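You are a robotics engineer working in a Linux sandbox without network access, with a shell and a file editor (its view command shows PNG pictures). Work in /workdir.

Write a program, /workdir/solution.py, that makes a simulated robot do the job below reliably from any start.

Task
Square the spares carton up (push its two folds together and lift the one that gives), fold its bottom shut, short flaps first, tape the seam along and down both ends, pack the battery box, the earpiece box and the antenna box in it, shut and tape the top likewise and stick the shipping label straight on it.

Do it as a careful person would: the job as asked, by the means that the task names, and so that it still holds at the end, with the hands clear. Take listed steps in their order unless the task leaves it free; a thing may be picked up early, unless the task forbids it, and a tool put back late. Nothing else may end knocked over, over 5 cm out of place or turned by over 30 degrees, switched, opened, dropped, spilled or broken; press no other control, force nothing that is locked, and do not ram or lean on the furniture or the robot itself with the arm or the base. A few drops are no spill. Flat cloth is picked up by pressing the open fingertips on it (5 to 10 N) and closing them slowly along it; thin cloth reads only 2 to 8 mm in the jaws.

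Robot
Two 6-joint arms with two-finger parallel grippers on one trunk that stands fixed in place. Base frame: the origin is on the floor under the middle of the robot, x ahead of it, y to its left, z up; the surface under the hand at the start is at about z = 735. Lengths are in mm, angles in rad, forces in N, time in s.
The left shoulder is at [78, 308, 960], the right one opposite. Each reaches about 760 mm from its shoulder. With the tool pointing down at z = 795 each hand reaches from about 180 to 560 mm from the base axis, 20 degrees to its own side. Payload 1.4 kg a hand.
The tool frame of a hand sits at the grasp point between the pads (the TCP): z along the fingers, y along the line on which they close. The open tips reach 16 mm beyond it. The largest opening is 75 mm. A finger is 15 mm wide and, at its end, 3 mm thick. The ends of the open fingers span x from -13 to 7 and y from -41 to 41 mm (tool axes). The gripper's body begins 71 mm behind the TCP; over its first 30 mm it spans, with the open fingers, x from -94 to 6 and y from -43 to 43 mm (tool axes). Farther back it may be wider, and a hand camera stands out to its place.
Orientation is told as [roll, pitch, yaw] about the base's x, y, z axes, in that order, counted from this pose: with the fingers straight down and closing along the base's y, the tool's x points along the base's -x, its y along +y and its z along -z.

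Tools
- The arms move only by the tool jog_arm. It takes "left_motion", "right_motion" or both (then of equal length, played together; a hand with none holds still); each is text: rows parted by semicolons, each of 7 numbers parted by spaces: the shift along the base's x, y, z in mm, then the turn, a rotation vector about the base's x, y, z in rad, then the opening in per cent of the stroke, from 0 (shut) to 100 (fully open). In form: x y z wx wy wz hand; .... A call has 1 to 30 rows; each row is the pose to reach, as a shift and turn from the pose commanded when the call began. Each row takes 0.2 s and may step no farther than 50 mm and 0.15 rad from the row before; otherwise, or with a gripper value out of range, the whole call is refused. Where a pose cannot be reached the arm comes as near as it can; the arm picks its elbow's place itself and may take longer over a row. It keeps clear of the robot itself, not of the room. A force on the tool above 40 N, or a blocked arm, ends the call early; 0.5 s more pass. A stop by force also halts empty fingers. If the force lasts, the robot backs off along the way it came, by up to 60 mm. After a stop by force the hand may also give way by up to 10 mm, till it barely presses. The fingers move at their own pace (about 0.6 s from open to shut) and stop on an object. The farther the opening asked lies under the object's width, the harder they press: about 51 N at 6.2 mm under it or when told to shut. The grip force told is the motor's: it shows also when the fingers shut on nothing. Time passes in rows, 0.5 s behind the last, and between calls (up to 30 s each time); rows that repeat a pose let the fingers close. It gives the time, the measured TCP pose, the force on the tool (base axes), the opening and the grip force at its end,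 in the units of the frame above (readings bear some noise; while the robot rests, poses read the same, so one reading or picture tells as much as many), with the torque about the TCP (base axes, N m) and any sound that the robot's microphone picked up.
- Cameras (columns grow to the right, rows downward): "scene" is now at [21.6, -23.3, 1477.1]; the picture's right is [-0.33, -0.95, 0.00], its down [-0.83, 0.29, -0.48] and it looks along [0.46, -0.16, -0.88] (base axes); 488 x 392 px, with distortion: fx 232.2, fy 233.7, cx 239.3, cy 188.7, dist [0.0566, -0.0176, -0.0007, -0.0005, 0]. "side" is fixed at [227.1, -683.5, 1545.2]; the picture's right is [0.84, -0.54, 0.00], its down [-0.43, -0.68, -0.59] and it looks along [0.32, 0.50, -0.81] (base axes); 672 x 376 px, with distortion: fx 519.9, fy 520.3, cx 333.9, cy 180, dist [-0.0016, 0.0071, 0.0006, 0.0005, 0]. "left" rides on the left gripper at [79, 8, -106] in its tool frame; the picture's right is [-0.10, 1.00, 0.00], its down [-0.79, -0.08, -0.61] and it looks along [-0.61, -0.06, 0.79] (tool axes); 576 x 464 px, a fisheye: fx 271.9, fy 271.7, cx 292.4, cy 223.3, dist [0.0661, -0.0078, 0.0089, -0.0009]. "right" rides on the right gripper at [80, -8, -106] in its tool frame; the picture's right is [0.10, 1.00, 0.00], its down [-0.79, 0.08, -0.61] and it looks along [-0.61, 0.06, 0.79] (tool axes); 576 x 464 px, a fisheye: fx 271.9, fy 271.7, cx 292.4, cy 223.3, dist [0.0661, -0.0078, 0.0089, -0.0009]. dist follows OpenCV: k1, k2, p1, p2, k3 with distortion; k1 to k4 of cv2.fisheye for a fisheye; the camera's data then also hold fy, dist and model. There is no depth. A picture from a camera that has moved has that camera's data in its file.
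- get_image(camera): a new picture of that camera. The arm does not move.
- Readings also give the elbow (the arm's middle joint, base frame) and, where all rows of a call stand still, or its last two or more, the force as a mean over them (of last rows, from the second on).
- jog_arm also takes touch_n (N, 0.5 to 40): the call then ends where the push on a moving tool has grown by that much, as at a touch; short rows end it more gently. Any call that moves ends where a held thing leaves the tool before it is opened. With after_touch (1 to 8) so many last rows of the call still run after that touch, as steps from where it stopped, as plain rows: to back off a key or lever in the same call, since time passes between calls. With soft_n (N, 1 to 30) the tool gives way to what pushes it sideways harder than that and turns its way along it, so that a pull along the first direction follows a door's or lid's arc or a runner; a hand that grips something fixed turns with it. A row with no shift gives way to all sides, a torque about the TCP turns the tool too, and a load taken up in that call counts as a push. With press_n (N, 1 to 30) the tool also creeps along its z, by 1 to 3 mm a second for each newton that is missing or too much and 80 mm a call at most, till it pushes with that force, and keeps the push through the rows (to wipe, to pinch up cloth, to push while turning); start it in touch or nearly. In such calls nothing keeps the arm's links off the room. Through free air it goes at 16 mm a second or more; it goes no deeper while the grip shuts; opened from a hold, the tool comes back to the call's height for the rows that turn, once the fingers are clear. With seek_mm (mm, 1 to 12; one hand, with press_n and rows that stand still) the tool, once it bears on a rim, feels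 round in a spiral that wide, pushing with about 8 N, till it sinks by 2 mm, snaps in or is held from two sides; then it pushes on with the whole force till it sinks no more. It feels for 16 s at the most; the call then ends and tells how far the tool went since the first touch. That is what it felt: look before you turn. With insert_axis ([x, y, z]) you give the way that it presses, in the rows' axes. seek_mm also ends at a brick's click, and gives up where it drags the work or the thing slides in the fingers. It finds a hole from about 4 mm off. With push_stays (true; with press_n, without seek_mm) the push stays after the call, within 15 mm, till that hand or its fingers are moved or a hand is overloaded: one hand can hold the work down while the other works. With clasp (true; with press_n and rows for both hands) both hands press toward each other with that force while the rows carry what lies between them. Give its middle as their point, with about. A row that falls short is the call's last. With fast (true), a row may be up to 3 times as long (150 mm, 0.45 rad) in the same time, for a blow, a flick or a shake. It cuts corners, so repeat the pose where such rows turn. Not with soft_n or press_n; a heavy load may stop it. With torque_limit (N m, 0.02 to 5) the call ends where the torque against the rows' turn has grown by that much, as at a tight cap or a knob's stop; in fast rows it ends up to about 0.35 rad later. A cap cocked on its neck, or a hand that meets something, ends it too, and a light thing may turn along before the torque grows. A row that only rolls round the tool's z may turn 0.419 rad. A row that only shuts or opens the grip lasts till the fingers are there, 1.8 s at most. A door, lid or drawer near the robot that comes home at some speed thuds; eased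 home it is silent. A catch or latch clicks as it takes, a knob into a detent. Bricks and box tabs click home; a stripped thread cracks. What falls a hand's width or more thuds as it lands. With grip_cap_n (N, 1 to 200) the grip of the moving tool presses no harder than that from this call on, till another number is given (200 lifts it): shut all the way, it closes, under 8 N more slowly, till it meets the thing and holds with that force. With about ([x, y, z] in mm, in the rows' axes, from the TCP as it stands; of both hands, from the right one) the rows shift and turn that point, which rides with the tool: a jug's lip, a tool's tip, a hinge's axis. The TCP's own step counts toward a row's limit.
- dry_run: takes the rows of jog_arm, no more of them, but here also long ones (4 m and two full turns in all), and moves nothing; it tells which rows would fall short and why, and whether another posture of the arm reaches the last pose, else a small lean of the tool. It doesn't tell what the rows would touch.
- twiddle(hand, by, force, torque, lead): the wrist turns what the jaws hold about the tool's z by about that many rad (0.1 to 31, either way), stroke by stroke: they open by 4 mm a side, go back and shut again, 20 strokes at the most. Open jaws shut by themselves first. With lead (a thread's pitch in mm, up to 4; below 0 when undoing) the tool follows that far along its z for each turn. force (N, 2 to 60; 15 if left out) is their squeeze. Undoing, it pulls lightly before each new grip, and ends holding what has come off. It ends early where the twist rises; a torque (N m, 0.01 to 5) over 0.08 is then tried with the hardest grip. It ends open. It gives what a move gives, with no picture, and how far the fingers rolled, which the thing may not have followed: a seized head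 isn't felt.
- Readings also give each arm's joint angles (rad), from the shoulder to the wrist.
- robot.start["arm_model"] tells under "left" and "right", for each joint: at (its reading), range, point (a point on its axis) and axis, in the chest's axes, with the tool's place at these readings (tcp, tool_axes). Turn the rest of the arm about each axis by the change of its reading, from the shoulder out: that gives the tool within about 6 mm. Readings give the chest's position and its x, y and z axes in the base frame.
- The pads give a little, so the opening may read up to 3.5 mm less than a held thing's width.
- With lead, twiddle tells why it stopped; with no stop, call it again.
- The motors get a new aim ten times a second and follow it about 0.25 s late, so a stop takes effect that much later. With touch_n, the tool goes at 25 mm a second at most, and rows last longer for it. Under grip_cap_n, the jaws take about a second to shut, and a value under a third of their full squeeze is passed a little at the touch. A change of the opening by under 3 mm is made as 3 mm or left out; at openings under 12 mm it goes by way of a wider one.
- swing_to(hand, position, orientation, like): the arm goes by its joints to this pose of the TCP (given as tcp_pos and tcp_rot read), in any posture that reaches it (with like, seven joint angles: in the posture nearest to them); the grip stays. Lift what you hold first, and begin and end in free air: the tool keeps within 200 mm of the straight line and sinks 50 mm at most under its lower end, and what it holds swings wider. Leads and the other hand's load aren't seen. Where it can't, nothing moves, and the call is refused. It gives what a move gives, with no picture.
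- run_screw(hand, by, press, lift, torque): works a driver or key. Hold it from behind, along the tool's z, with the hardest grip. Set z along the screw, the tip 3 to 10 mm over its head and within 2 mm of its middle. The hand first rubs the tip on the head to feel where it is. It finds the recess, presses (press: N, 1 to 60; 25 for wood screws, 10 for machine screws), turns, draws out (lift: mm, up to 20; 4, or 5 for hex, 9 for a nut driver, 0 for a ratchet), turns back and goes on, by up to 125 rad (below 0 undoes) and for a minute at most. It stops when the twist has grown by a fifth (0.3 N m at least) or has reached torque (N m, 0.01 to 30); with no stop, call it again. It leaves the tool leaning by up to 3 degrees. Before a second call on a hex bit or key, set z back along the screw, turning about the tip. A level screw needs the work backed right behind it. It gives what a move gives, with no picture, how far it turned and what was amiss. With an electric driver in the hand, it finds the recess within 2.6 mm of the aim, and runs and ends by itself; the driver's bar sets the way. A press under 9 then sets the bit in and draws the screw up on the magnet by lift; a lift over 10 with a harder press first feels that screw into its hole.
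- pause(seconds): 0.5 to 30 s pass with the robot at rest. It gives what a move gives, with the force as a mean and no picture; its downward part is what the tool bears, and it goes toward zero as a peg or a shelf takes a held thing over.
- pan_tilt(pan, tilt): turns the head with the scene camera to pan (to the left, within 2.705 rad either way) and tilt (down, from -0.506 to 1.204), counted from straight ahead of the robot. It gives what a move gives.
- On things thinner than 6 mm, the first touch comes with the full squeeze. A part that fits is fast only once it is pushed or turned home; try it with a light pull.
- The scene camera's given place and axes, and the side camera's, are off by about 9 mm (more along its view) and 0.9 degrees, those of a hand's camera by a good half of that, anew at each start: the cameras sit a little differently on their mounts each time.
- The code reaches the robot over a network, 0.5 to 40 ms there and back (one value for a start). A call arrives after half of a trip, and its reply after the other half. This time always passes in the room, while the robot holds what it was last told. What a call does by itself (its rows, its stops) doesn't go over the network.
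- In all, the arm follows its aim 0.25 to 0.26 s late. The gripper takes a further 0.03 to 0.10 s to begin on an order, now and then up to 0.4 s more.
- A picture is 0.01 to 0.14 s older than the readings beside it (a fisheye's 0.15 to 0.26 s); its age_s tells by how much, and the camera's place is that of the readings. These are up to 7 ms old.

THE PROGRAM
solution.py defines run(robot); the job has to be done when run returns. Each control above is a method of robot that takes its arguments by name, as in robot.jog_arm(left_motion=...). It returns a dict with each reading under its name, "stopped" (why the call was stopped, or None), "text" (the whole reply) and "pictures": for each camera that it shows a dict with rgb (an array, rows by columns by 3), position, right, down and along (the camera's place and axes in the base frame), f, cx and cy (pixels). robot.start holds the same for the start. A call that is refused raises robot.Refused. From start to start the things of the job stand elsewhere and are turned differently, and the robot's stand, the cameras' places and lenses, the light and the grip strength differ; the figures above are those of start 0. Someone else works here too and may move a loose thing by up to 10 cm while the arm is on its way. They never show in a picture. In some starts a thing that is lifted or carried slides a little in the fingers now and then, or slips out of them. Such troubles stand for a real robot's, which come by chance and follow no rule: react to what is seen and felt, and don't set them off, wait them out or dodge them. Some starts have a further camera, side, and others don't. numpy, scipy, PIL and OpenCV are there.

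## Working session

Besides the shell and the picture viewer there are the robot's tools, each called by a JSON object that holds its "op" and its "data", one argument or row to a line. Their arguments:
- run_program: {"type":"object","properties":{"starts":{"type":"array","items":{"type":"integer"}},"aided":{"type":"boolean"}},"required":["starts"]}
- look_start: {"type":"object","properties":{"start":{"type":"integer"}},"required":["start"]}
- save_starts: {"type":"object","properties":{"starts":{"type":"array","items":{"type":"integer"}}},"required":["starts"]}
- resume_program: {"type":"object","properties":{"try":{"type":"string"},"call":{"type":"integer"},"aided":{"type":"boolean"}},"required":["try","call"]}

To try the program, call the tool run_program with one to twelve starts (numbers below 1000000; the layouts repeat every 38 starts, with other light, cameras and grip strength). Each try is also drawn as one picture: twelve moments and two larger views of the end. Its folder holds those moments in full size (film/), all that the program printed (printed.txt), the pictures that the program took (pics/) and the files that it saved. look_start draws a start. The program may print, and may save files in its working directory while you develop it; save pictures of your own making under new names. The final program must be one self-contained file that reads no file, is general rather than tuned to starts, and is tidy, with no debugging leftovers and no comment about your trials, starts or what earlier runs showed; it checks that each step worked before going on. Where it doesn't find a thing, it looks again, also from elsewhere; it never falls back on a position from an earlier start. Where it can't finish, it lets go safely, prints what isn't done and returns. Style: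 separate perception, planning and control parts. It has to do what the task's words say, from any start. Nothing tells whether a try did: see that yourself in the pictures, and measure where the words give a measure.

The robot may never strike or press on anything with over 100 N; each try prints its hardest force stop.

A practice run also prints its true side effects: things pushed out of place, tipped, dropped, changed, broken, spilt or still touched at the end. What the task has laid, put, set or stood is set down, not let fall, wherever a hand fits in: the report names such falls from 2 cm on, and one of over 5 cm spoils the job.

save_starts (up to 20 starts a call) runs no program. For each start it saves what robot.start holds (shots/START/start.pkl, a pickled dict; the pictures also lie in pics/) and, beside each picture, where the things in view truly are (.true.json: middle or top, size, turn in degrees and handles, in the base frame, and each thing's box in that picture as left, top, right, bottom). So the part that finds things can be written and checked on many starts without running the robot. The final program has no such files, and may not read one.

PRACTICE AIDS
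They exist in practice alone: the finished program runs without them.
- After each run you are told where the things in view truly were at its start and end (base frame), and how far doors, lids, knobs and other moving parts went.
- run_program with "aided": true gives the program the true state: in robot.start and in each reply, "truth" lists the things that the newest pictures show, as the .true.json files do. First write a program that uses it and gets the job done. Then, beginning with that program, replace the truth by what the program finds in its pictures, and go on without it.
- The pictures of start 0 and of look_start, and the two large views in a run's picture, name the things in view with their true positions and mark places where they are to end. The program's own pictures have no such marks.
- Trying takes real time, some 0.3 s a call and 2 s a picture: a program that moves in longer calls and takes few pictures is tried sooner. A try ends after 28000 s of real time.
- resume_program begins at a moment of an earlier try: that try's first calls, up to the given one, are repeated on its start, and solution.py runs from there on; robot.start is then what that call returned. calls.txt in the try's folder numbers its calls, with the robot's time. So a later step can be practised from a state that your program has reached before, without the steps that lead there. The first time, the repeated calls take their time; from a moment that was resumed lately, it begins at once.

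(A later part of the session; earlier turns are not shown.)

View /tmp/v.png

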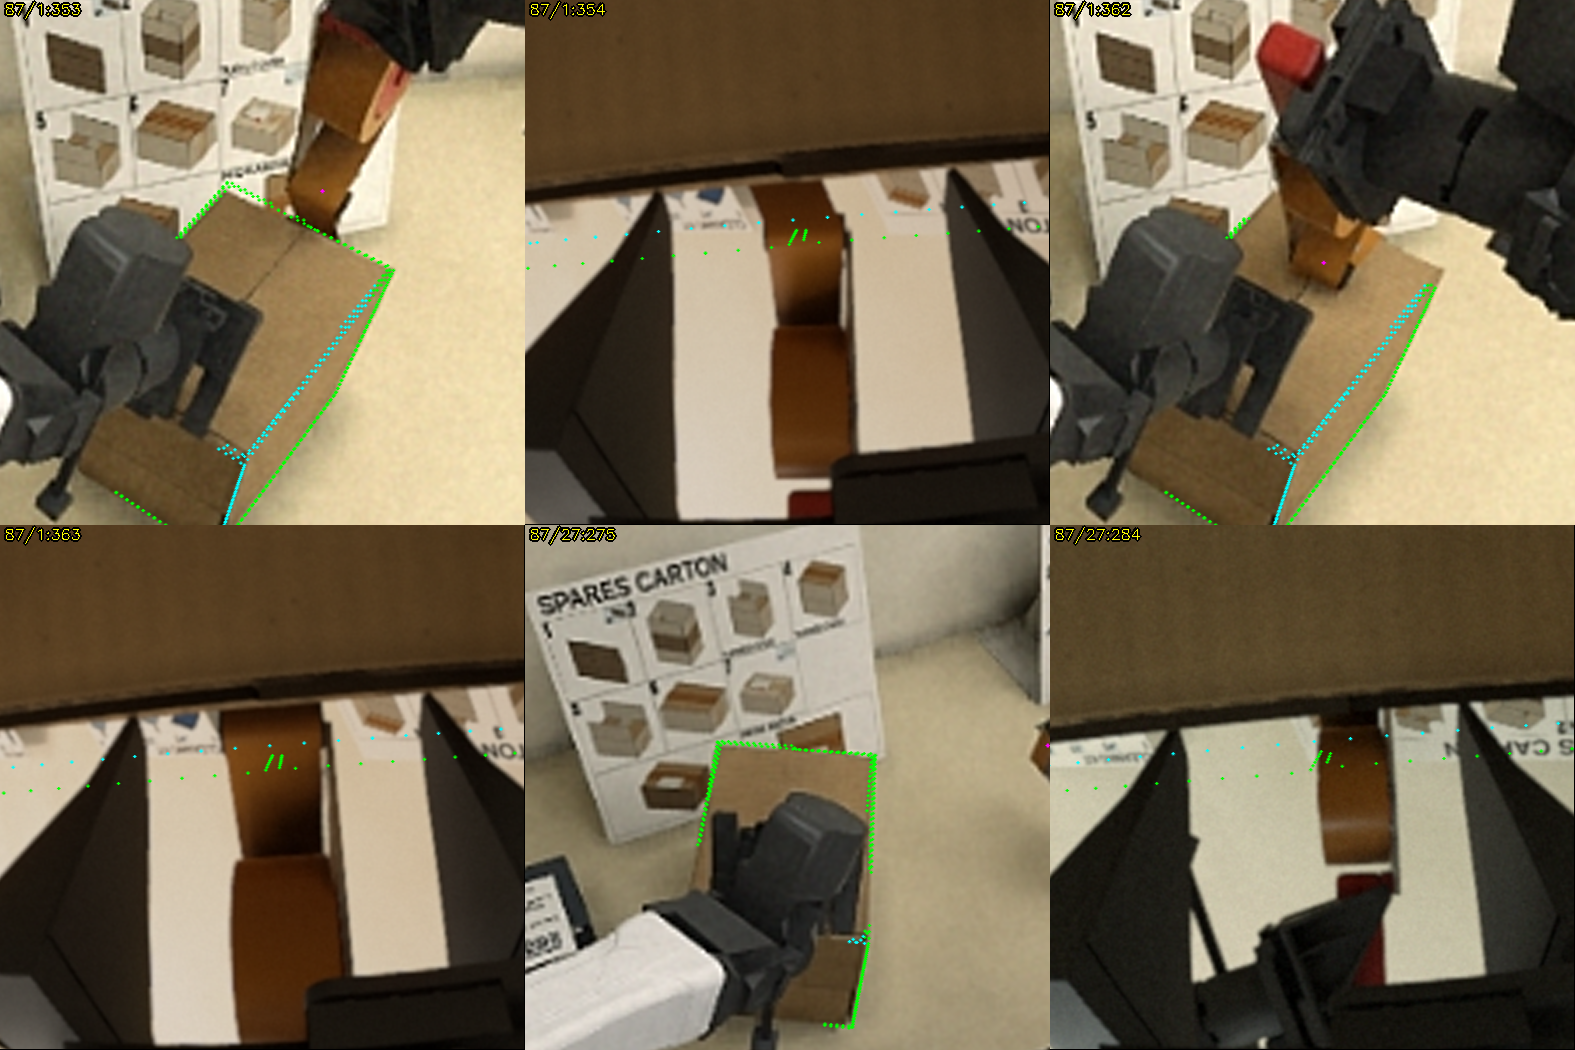

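```bash
cd /workdir; wc -l src/*.py
```

```text
   189 src/control.py
    78 src/eyes.py
   239 src/geometry.py
   571 src/job.py
   474 src/perception.py
   688 src/planning.py
   238 src/things.py
  2477 total
```

```bash
cd /workdir; cat src/job.py
```

```text
from eyes import *

# ======================================================================================================================
# The steps of the job
# ======================================================================================================================

FINGERTIPS = Load(TIP * EZ)


def workable(way, what):
    if way.score <= 0:
        raise Failed(f'the {way.hand} arm has no room to {what}')
    return way


class Job:
    """Each step looks first, and returns True if it finds its work done; else it does the next part of that work."""

    def __init__(self, robot):
        self.arms = Arms(robot)
        self.eyes = Eyes(robot, self.arms)
        self.things = self.arms.things
        self.layout = self.grip = self.grasp = self.gun_spot = None
        self.unfolded, self.packed = set(), []

    def plan(self):
        """What is to be done, the step that does it, and how many turns it may take."""
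        return [('look the table over', self.survey, 4),
                ('move the tape gun aside', lambda: self.move_gun(self.layout.aside), 6),
                ('square the carton up', self.square_up, 18),
                ('stand the carton on end', self.stand_up, 5),
                ('fold the bottom shut', lambda: self.fold_shut(self.layout.standing), 18),
                ('tape the bottom', self.tape, 5),
                ('turn the carton over', self.turn_over, 9),
                ('pack the boxes', self.pack, 14),
                ('fold the top shut', lambda: self.fold_shut(self.layout.packing), 18),
                ('tape the top', self.tape, 5),
                ('stick the label on', self.label, 5),
                ('put the tape gun back', lambda: self.move_gun(self.layout.back), 5)]

    def repeat(self, step, turns):
        for _ in range(turns):
            try:
                if step():
                    return True
            except Failed as trouble:
                print(f'Trouble: {trouble}.')
                self.let_go()
        return False

    def let_go(self):
        """Sets the gun down if it is held, and frees both hands."""
        for part in (self.put_gun_back, lambda: self.arms.let_go('left'), lambda: self.arms.let_go('right')):
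            try:
                part()
            except Failed as trouble:
                print(f'Trouble: {trouble}.')

    @property
    def carton(self):
        return self.things['carton']

    @property
    def table(self):
        return self.things['table']

    def around(self, hand, *without):
        """What a hand that works alone has to keep clear of."""
        return self.arms.obstacles(*without) + [self.arms.balls([OTHER[hand]], 15)]

    # Looking ----------------------------------------------------------------------------------------------------------

    def survey(self):
        if 'scene' not in self.eyes.mounts:
            self.eyes.calibrate_head()
        table = self.eyes.find('table', find_table)
        leaflet = self.eyes.search(lambda picture: find_leaflet(picture, table))
        if leaflet:
            self.things['leaflet'] = leaflet
        self.see_feeder()
        for hand in HANDS:
            if hand not in self.eyes.mounts:
                self.eyes.calibrate_arm(hand, self.see_flat)
        fixed = self.arms.obstacles('table', 'gun', 'carton', *BOX_SIZES)
        self.layout = Layout(table, fixed, self.see_gun(), self.see_flat())
        self.see_boxes()
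        return True

    def see_feeder(self):
        guess = Feeder(self.table.x + 350, self.table.y - 170, 0)
        return self.eyes.find('feeder', lambda picture: find_feeder(picture, guess, 200, self.table))

    def see_gun(self):
        guess = Gun(self.table.x + 210, self.table.y - 820, 0)
        return self.eyes.find('gun', lambda picture: find_gun(picture, guess, 200, range(-48, 97, 8), self.table))

    def see_flat(self):
        guess = Tube(self.table.x + 190, self.table.y - 430, -90)
        return self.eyes.find('carton', lambda picture: find_flat(picture, guess, 200, range(-180, 0, 6), self.table))

    def see_box(self, name):
        guess = Box(self.table.x + 190, self.table.y - 190, 0, name)
        return self.eyes.find(name, lambda picture: find_box(picture, guess, 300, self.table))

    def see_boxes(self):
        return [self.see_box(name) for name in BOX_SIZES if name not in self.packed]

    def see_carton(self, *guesses, reach=120, turn=20, hands=HANDS):
        """The carton in the likeliest of these states, each given with its doubts."""
        return self.eyes.find('carton', lambda picture: find_likeliest(picture, guesses, reach, turn, self.table), hands)

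    def see_lying(self):
        tube = self.carton
        return self.see_carton(*[(replace(tube, angle=angle), {'angle': np.maximum(angle + vec(-10, 0, 10), 2)})
                                 for angle in ((2, 30, 60, 90) if tube.angle > 10 else (2,))])

    def see_standing(self):
        doubts = {side: range(-15, 106, 10) for side in self.unfolded}
        self.unfolded = set()
        return self.see_carton((self.carton, doubts))

    # Moving things on the table ---------------------------------------------------------------------------------------

    def drag(self, ways, name, force):
        """The hands bear on a thing with their fingertips and take it along."""
        def aims(stations, down, onward=0.0):
            return {hand: [way.aim(i, 0, onward * unit(way.tip(i) - way.tip(i - 1) + 1e-6) - down * EZ) for i in stations]
                    for hand, way in ways.items()}

        for hand, way in ways.items():
            self.arms.loads[hand] = FINGERTIPS
            self.arms.travel(hand, workable(way, f'drag the {name}').aim(0, 0))
        self.eyes.confirm(name, hand if len(ways) == 1 else None)
        last = len(way.p) - 1
        self.arms.go(step=12, **aims([1], 0))
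        self.arms.go(rise=2.5, **aims([1, 1], force))
        self.arms.go(step=10, turn=0.05, **aims(range(2, last), force, 0.3 * force + 0.2))
        self.arms.go(step=15, **aims([last - 1, last], 0))
        self.arms.loads.update(dict.fromkeys(ways, Load()))

    def park_box(self, keep_out):
        """Drags one box out of the way or into reach; False if none needs it."""
        boxes = self.see_boxes()
        moves = parking_moves(boxes, keep_out, self.arms.obstacles('table', *BOX_SIZES), self.table)
        if moves:
            box, goal = moves[0]
            self.drag({'left': box_dragging_way(box, goal, self.around('left', box.name))}, box.name, 4)
        return bool(moves)

    def pinch(self, way):
        """The left hand comes down over an upright flap and shuts on it."""
        self.arms.travel('left', way.aim(0, 60))
        self.arms.go(step=15, left=way.aim(1))
        self.arms.jaws('left', 30, 10, 0, 0, 0)
        self.check_pinch()

    def check_pinch(self):
        if not 1 < self.arms.width('left') < 7:
            raise Failed('the flap is not between the fingers')

    def unpinch(self):
        self.arms.go(left=[Aim(grip=grip, push=ZERO) for grip in (15, 30, 45, 60)])
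        aim = self.arms.aims['left']
        self.arms.go(step=15, left=Aim(aim.p - 45 * aim.R[:, 2] + 15 * EZ))

    def tow(self, spot):
        way = workable(towing_way(self.carton, spot, self.around('left', 'carton')), 'tow the carton')
        self.pinch(way)
        self.things['carton'] = self.carton.put(spot)
        self.arms.go(step=10, turn=0.04, left=[way.aim(i, push=0.8 * EZ) for i in (2, 3)])
        self.unpinch()

    # The tape gun -----------------------------------------------------------------------------------------------------

    def take_gun(self, way):
        gun = self.things['gun']
        self.arms.travel('right', workable(way, 'take the tape gun').aim(0, 60))
        self.eyes.confirm('gun', 'right')
        self.arms.go(step=15, right=way.aim(1))
        self.arms.go(cap=200, right=[Aim(grip=grip) for grip in (40, 30, 0, 0, 0)])
        if not 17 < self.arms.width('right') < 27:
            raise Failed("the tape gun's handle is not between the fingers")
        self.grip, self.grasp, self.gun_spot = gun.local(way.p[1]), gun.R.T @ way.R[1], self.things.pop('gun')
        self.arms.loads['right'] = Load((Gun.ROLLER - self.grip) @ self.grasp, (Gun.BALANCE - self.grip) @ self.grasp,
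                                        Gun.WEIGHT, gun_balls(self.grasp, self.grip))
        self.arms.go(step=10, right=Aim(way.p[1] + 25 * EZ))

    def put_gun(self, spot):
        p, R = spot.world(self.grip), spot.R @ self.grasp
        self.arms.go(turn=0.08, right=Aim(p + 25 * EZ, R))
        self.arms.go(step=8, right=Aim(p))
        self.arms.loads['right'], self.things['gun'], self.grasp = Load(), spot, None
        self.arms.go(right=[Aim(), Aim(), Aim(grip=30), Aim(grip=45), Aim(grip=60), Aim(), Aim(p + 55 * EZ)])

    def put_gun_back(self):
        if self.grasp is not None and self.arms.width('right') < 10:
            self.grasp = None
        if self.grasp is not None:
            spot = self.gun_spot
            self.arms.go(right=[Aim(push=ZERO), Aim(self.arms.aims['right'].p + 20 * EZ)])
            self.arms.travel('right', Aim(spot.world(self.grip) + 55 * EZ, spot.R @ self.grasp))
            self.put_gun(spot)

    def move_gun(self, spot):
        gun, obstacles = self.see_gun(), self.around('right', 'gun')
        if gun.near(spot, 18, 9):
            return True
        way = gun_moving_way(gun, spot, obstacles)
        if way.score < 0.1 and gun.yaw > -10 and gun_moving_way(gun, gun, obstacles).score < 0.1:
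            return self.drag({'right': gun_nudging_way(gun, obstacles)}, 'gun', 0)
        self.take_gun(way)
        self.put_gun(spot)

    # Squaring the carton up -------------------------------------------------------------------------------------------

    def square_up(self):
        tube = self.see_lying()
        if tube.angle > 84:
            return True
        if tube.angle < 10:
            if self.park_box(self.layout.keep_out()):
                return False
            if not self.layout.suits(tube):
                stop = self.layout.next_stop(tube)
                self.drag(flat_dragging_ways(tube, stop, self.arms.obstacles('carton')), 'carton', 5)
                self.things['carton'] = tube.put(stop)
                return False
        for way in squaring_ways(tube, self.arms.obstacles('carton')):
            workable(way, 'square the carton up')
        self.raise_wall(tube)
        self.overfold(tube)

    def raise_wall(self, tube):
        """Pushes the two folds together and lifts the one that gives."""
        arms, rows = self.arms, [row for row in RAISING if row[0] > min(tube.angle, 85) - 4]
        angle, force, lag, lean = rows[0]
        down = -2 * EZ
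        arms.travel('left', backing_aim(tube, 25, 60))
        arms.travel('right', raising_aim(tube, angle, 25, lag - 60, lean))
        self.eyes.confirm('carton')
        self.things['carton'] = replace(tube, angle=92)
        for out, push, step in ((18, 0, 20), (2, 2, 10), (2, min(8, force), 10)):
            arms.go(step=step, rise=2, left=backing_aim(tube, out, 2, push=push * tube.a + down),
                    right=raising_aim(tube, angle, out, lag + 3, lean, -push * tube.a + down * (angle < 10)))
        for angle, force, lag, lean in rows:
            arms.go(step=4 if angle < 12 else 10, rise=2.5, left=Aim(push=force * tube.a - 3 * EZ),
                    right=raising_aim(tube, angle, 2 + 0.4 * lag, lag, lean, -force * tube.a))
            if (arms.point('right') - arms.point('left')) @ tube.a < 2 * Tube.HALF_FLOOR + Tube.WALL * cos(angle) - 45:
                raise Failed('a fingertip slipped off its fold')

    def overfold(self, tube):
        """Holds the wall far beyond square for a while, so that it springs back to square."""
        arms = self.arms
        arms.go(turn=0.07, left=backing_aim(tube, 3, 3, 1.5, 2 * tube.a - 3 * EZ))
        arms.go(step=10, right=[overfolding_aim(tube, angle, 2) for angle in (100, 110, 118)] + [overfolding_aim(tube, 120, 1, 3)])
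        arms.pause(20)
        p = arms.aims['left'].p
        arms.go(step=15, left=[Aim(push=ZERO), Aim(p - 40 * tube.a + 30 * EZ), Aim(p - 120 * tube.a + 200 * EZ)])
        arms.go(step=10, right=overfolding_aim(tube, 137, 1, 3))
        arms.pause(25)
        arms.go(step=10, right=[overfolding_aim(tube, angle) for angle in range(130, 60, -10)])
        arms.go(right=Aim(arms.aims['right'].p + 30 * tube.a + 50 * EZ))

    def stand_up(self):
        """Pinches the upper bottom flap, and stands the carton on its top flaps."""
        arms, spot = self.arms, self.layout.standing
        if isinstance(self.carton, Tube):
            self.see_lying()
        else:
            self.see_carton((self.carton, {}), (self.layout.flat.toward(spot, 0.5), {'angle': (80, 90, 100)}), turn=30)
        if isinstance(self.carton, Carton):
            return True
        tube, obstacles = self.carton, self.around('left', 'carton')
        spot = choose(around(spot, (-20, 0, 20), range(-60, 31, 30), (-15, 0, 10)), lambda carton: (
            room([carton], arms.obstacles('carton', 'table')) / 20, tipping_way(tube, carton, obstacles).score + 0.3))
        way = tipping_way(tube, spot, obstacles)
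        if way.score <= 0:
            return self.drag({'right': tube_nudging_way(tube, self.around('right', 'carton'))}, 'carton', 0)
        arms.travel('left', way.aim(0, 70))
        arms.go(step=15, left=[way.aim(1)] + [Aim(grip=25)] * 3)
        self.things['carton'] = spot
        arms.go(left=[Aim(*between((way.p[1], way.R[1]), (way.p[2], way.R[2]), share), grip)
                      for share, grip in ((0.25, 18), (0.5, 12), (0.75, 6), (1, 0), (1, 0), (1, 0))])
        self.check_pinch()
        arms.go(step=12, turn=0.05, left=[way.aim(i, push=row[4] * EZ) for i, row in enumerate(TIPPING[1:], 3)])
        arms.go(step=15, left=[Aim(grip=grip, push=ZERO) for grip in (8, 16, 24, 32, 40)] + [way.aim(-1)])

    # Folding flaps ----------------------------------------------------------------------------------------------------

    def fold_shut(self, folding_spot):
        carton = self.see_standing()
        taping_spot = self.layout.taping[carton.rim]
        standing = [side for side in SHORT_FLAPS if getattr(carton, side) < 76]
        if standing:
            way = short_folding_way(carton, standing[0], self.around('right', 'carton'))
            if way.score < 0.2 and not carton.near(folding_spot, 15, 4):
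                self.tow(folding_spot)
            else:
                self.fold_short_flap(standing[0], workable(way, 'fold a short flap'))
        elif carton.back < 30 and not carton.near(taping_spot, 20, 5):
            self.tow(taping_spot)
        elif min(carton.back, carton.front) < 30:
            self.fold_long_flap('back' if carton.back < 30 else 'front')
        else:
            return True

    def fold_short_flap(self, side, way):
        """Bears the flap down far beyond flat, so that it springs back to flat."""
        arms, angle = self.arms, getattr(self.carton, side)
        first = min(1 + np.abs(SHORT_FOLD[1:] - angle).argmin(), ON_TIPS)
        hover = Aim(way.p[first] + 28 * EZ, way.R[first], 0)
        arms.loads['right'] = FINGERTIPS
        arms.travel('right', hover)
        self.unfolded.add(side)
        if first < ON_TIPS:
            arms.go(step=8, right=[way.aim(i, push=-7 * EZ) for i in range(first, ON_TIPS)])
            tip = way.tip(ON_TIPS) * vec(1, 1, 0) + arms.point('right') * EZ
            if tip[2] > way.tip(ON_TIPS - 1)[2] + 15:
                raise Failed(f'the {side} flap does not give')
            arms.go(rise=3, right=[tip_aim(tip, way.R[i], push=-2.5 * EZ) for i in (ON_TIPS - 1, ON_TIPS)])
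        for i in (ON_TIPS + 1, ON_TIPS + 2):
            for force in range(3, 17, 3):
                arms.go(step=8, right=way.aim(i, push=-force * EZ))
                if arms.point('right')[2] < way.tip(i)[2] + 5:
                    break
            else:
                raise Failed(f'the {side} flap is stuck')
        arms.go(step=8, turn=0.06, right=[way.aim(i, push=-3 * EZ) for i in range(ON_TIPS + 3, len(SHORT_FOLD))])
        arms.pause(8)
        arms.go(right=[way.aim(i, push=ZERO) for i in range(len(SHORT_FOLD) - 2, ON_TIPS - 1, -1)]
                + [Aim(way.p[ON_TIPS - 1] + 50 * EZ, way.R[ON_TIPS - 1])])
        self.things['carton'] = replace(self.carton, **{side: 85})

    def fold_long_flap(self, side):
        arms, outward = self.arms, self.carton.crease(side)[1][:, 0]
        way = workable(long_folding_way(self.carton, side, self.around('left', 'carton')), 'fold a long flap')
        down = np.interp(LONG_FOLD, (0, 25, 60, 90), (10, 11, 8, 6)) + 8 * ramp(LONG_FOLD, 45, 60) * (side == 'front')
        inward = np.interp(LONG_FOLD, (0, 10, 20, 45), (0, 3, 3, 0))
        arms.travel('left', way.aim(0, 0))
        self.unfolded.update(LONG_FLAPS if side == 'front' else [side])
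        arms.go(step=10, turn=0.07, left=[way.aim(i, 0, -down[i] * EZ - inward[i] * outward) for i in range(1, len(down))])
        arms.pause(4)
        arms.go(left=[Aim(push=ZERO), Aim(way.p[-1] + 45 * EZ + 5 * outward),
                      Aim(way.p[-1] + 95 * EZ + 15 * outward, way.R[-3])])
        self.things['carton'] = replace(self.carton, **{side: 52})

    # Taping -----------------------------------------------------------------------------------------------------------

    def tape(self):
        if self.carton.front > 70 or self.unfolded:
            carton = self.see_carton((self.carton.shut(), {}), (replace(self.carton, front=52, back=52), {}))
            self.unfolded = set()
            if min(carton.front, carton.back) > 80 and min(taped_shares(self.eyes.picture(), carton)) > 0.85:
                return True
        gun = self.see_gun()
        way = gun_way(gun, self.around('right', 'gun'))
        if way.score < 0.15 and not self.move_gun(self.layout.ready):
            return False
        self.take_gun(way)
        self.arms.go(right=Aim(self.arms.aims['right'].p + 60 * EZ))
        self.hold_seam()
        Taping(self).run()
        self.put_gun_back()

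    def hold_seam(self):
        way = workable(seam_holding_way(self.carton, self.arms.obstacles('carton')), 'hold the long flaps')
        self.arms.travel('left', way.aim(0, 100))
        self.unfolded.update(LONG_FLAPS)
        self.arms.go(step=12, left=[way.aim(1, push=-3 * EZ), way.aim(2, push=-21 * EZ)])
        if self.arms.point('left')[2] > self.carton.rim + 30:
            raise Failed('the long flaps do not go down')
        self.things['carton'] = self.carton.shut()
        self.see_carton((self.carton, {}), reach=32, turn=8, hands=())

    # Turning the carton over ------------------------------------------------------------------------------------------

    def turn_over(self):
        upright, bottom_up = self.layout.packing, self.layout.rolling
        carton = self.see_carton((bottom_up.put(self.carton), {}), (upright, {}), turn=25)
        if carton.rim == RIM_UPRIGHT:
            return True
        if carton.near(bottom_up, 22, 8):
            self.roll(rolling_blocks(carton, upright))
        else:
            self.drag(shut_dragging_ways(carton, bottom_up, self.arms.obstacles('carton')), 'carton', 5)
            self.things['carton'] = bottom_up

    def roll(self, blocks):
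        """Clasps the end walls near the upper front edge, and rolls the carton over backward between the fingers."""
        def aims(stations, force):
            return {hand: [way.aim(i, 0, TOWARD_MIDDLE[hand] * force * blocks[i].R[:, 0] - ROLLING[i][4] * EZ)
                           for i in stations] for hand, way in ways.items()}

        def apart(i, out, up):
            return {hand: Aim(way.p[i] - TOWARD_MIDDLE[hand] * out * blocks[i].R[:, 0] + up * EZ, way.R[i], 0, ZERO)
                    for hand, way in ways.items()}

        arms, obstacles = self.arms, self.arms.obstacles('carton')
        ways = {hand: workable(clasping_way(hand, blocks, obstacles), 'turn the carton over') for hand in HANDS}
        for hand, aim in apart(0, 25, 0).items():
            arms.loads[hand] = Load(13 * EZ)
            arms.travel(hand, aim)
        arms.go(step=8, rise=2.5, **{hand: aims([0], 0)[hand] + aims([0], 10)[hand] for hand in HANDS})
        for last in range(1, len(blocks)):
            if min(abs(arms.force(hand) @ blocks[last - 1].R[:, 0]) for hand in HANDS) < 2.5:
                raise Failed('the carton slipped out of the clasp')
            arms.go(step=12, turn=0.05, **aims([last], 10))
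        arms.go(**aims([last], 0))
        arms.go(step=15, **apart(last, 30, 20))
        arms.loads.update(dict.fromkeys(HANDS, Load()))
        self.things['carton'] = self.layout.packing

    # Packing ----------------------------------------------------------------------------------------------------------

    def pack(self):
        waiting = [name for name in BOX_SIZES if name not in self.packed]
        if not waiting:
            return True
        carton, box = self.see_standing(), self.see_boxes()[0]
        if packing_way(carton, self.arms.obstacles('carton')).score < 0.15 and not carton.near(self.layout.packing, 12, 4):
            return self.tow(self.layout.packing)
        way = grasping_way(box, self.around('left', box.name))
        if way.score < 0.05 and self.park_box([carton.body()]):
            return False
        self.take_box(box, workable(way, f'take the {box.name}'))
        self.put_box(box, carton)

    def take_box(self, box, way):
        arms, (length, width, height) = self.arms, box.size
        arms.travel('left', way.aim(0, min(100, (width + 26) / STROKE)))
        self.eyes.confirm(box.name, 'left')
        arms.go(step=12, left=way.aim(1))
        arms.jaws('left', *[0] * 8, cap=12)
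        if abs(arms.width('left') - width) > 10:
            raise Failed(f'the {box.name} is not between the fingers')
        middles = box.world(grid((15 - length / 2, 0, length / 2 - 15), [0], [height / 2]).T)
        arms.loads['left'] = Load(balls=np.c_[(middles - way.p[1]) @ way.R[1], [width / 2 + 3] * 3])
        del self.things[box.name]
        arms.go(step=15, left=way.aim(0))

    def put_box(self, box, carton):
        def aims(*stations):
            return [packing_aim(carton, *station) for station in stations]

        arms, lane = self.arms, LANES[box.name]
        along = GRIP_OFFSET[box.name] + 4
        arms.travel('left', *aims((55, 0, 965)))
        arms.go(step=15, left=aims((55, 0, 880), (55, 0, 800), (along, lane, 795)))
        arms.go(step=8, left=aims((along, lane, 760), (along, lane, 753, None, -1.5 * EZ)))
        held = abs(arms.width('left') - box.size[1]) < 10
        arms.loads['left'] = Load()
        arms.go(cap=200, left=[Aim(grip=(box.size[1] + 9) / STROKE)] * 4 + [Aim(push=ZERO)])
        arms.go(step=12, left=aims((along, lane, 800)))
        self.packed += [box.name] * held
        if held and len(self.packed) == 2:
            arms.go(step=8, left=[Aim(grip=0)] * 3 + aims((30, 0, 795), (30, 0, 757)))
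            arms.jaws('left', 15, 30, 45, 60, 72, 72, 50, 40)
            arms.go(step=12, left=aims((30, 0, 800)))
        arms.go(step=18, left=aims((55, 0, 805), (55, 0, 965)))
        self.eyes.hand_picture('left')

    # Labelling --------------------------------------------------------------------------------------------------------

    def label(self):
        carton = self.see_carton((self.carton, {}))
        label = find_label(self.eyes.picture(), carton)
        if label:
            self.press_label(label)
            return True
        feeder = self.see_feeder()
        peeling, laying = labelling_ways(feeder, carton, self.arms.obstacles('feeder', 'carton'))
        arms = self.arms
        arms.travel('left', workable(peeling, 'take the label').aim(0, 30))
        arms.go(step=8, cap=200, left=[peeling.aim(1), peeling.aim(2)] + [Aim(grip=grip) for grip in (15, 8, 0, 0, 0)])
        arms.go(step=8, left=[peeling.aim(i) for i in range(3, len(PEELING))])
        self.eyes.hand_picture('left')
        arms.loads['left'] = Load(balls=vec((0, 0, 50, 45), (0, 0, 85, 45)))
        arms.travel('left', workable(laying, 'lay the label').aim(0), step=30, turn=0.1)
        arms.go(step=5, left=[laying.aim(i) for i in range(1, 6)])
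        arms.loads['left'] = Load()
        way = self.dab(carton.at(35, LABEL_LANE, 4))
        arms.go(step=4, left=[laying.aim(6, 14)] * 4 + [laying.aim(7), laying.aim(8)])
        arms.go(step=15, right=[Aim(push=ZERO), way.aim(-1)])

    def dab(self, point):
        """The right fingertips come down on a point and press on it."""
        way = workable(pressing_way('right', point[None], self.around('right', 'carton')), 'press the label')
        self.arms.travel('right', way.aim(0, 0))
        self.arms.go(step=8, right=[way.aim(1), way.aim(1, push=-8 * EZ), Aim()])
        return way

    def press_label(self, label):
        points = label.world(grid((46, 23, 0, -23, -46), [0], [label.z - TABLE]).T)
        way = workable(pressing_way('right', points, self.around('right', 'carton')), 'press the label')
        self.arms.travel('right', way.aim(0, 0))
        for i in range(1, len(points) + 1):
            above = Aim(way.p[i] + 14 * EZ, way.R[i], 0, ZERO)
            self.arms.go(step=10, right=[above, way.aim(i), way.aim(i, push=-8 * EZ), Aim(), Aim(push=ZERO), above])
        self.arms.go(right=way.aim(-1))


class Taping:
    """One run of the gun: up the right end, along the seam and down the left end, where the blade cuts the tape."""

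    def __init__(self, job):
        self.job, self.arms, self.carton, self.grasp, self.across = job, job.arms, job.carton, job.grasp, 0.0

    def aim(self, along, up, lean, inward=0.0, down=0.0):
        return roller_aim(self.carton, self.grasp, along, up, lean, self.across, inward * self.carton.a - down * EZ)

    def roller(self):
        return self.carton.local(self.arms.point('right', (Gun.ROLLER - Gun.GRIP) @ self.grasp))

    def move(self, *stations, step=8):
        """Goes through stations, and then steers against the roller's drift off the seam."""
        self.arms.sounds = ''
        self.arms.go(step=step, turn=0.05, rise=2.5, right=[self.aim(*station) for station in stations])
        self.across = np.clip(self.across - 0.6 * self.roller()[1], -25, 25)

    def sight(self):
        """Finds where the roller really is, which the joints' readings don't tell well enough."""
        self.arms.travel('right', self.aim(90, 40, 14))
        expected = self.carton.world(self.roller())
        seen = self.job.eyes.search(lambda picture: find_roller(picture, self.carton, expected), hands=())
        if seen is None:
            raise Failed('the roller was not found')
        p, R = self.arms.pose('right')
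        turn = Rotation.align_vectors([(seen - p) @ R], [(expected - p) @ R])[0].as_matrix()
        self.grasp = self.grasp @ turn.T

    def run(self):
        arms, carton = self.arms, self.carton
        wall, edge, low = HALF_LONG + ROLLER_RADIUS, HALF_LONG - 8, -50 if carton.rim == RIM_BOTTOM_UP else -44
        self.sight()
        self.move((wall + 30, 40, 14), (wall + 25, low - 4, 14), step=20)
        self.move((wall + 3, low - 3, 14), (wall, low, 14, -7))
        self.move((wall, -25, 14, -7))
        self.move((wall, -3, 16, -7))
        self.move((wall, -3, 16), (wall + 6, 26, 20), (edge, 24, 24))
        self.move((edge, 17, 26), (edge, 17, 26, 0, 8))
        for along, lean in ((90, 31), (50, 35)):
            self.move((along, 17, lean, -1, 8))
        p = arms.aims['left'].p
        arms.go(left=[Aim(p - 20 * carton.a, push=ZERO), Aim(p + 25 * EZ - 80 * carton.a + 30 * carton.b)])
        way = workable(side_holding_way(carton, arms.obstacles('carton')), 'hold the carton')
        arms.travel('left', Aim(way.p[2] + 60 * EZ + 90 * carton.b - 40 * carton.a, way.R[2], 0))
        for along, lean in ((10, 37), (-35, 38), (-80, 41)):
            self.move((along, 17, lean, -1, 8))
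        arms.go(left=[Aim(way.p[2] + 40 * EZ + 30 * carton.b), way.aim(2), way.aim(2, push=-18 * EZ)])
        self.move((-edge, 17, 41, -1, 8))
        self.move((-edge, 19, 41), (-wall - 14, 18, 42), (-wall - 12, -8, 43))
        self.move((-wall, -8, 43), (-wall, -8, 43, 6.5))
        self.move((-wall, -26, 43, 6.5))
        self.move((-wall, low, 44, 6.5))
        for lean in range(41, 25, -3):
            self.move((-wall, low, lean, 6.5))
            if 'snap' in arms.sounds:
                break
        self.move((-wall, low, lean), (-wall - 35, low + 8, 35), (-wall - 35, 50, 35), step=15)
        arms.go(left=[Aim(push=ZERO), Aim(way.p[2] + 30 * EZ + 40 * carton.b)])
        arms.rest(['left'])


def run(robot):
    job = Job(robot)
    plan = job.plan()
    while plan and job.repeat(*plan[0][1:]):
        plan.pop(0)
    if plan:
        print('Not done:', '; '.join(what for what, _, _ in plan))
    job.repeat(lambda: job.arms.rest() or True, 2)
```

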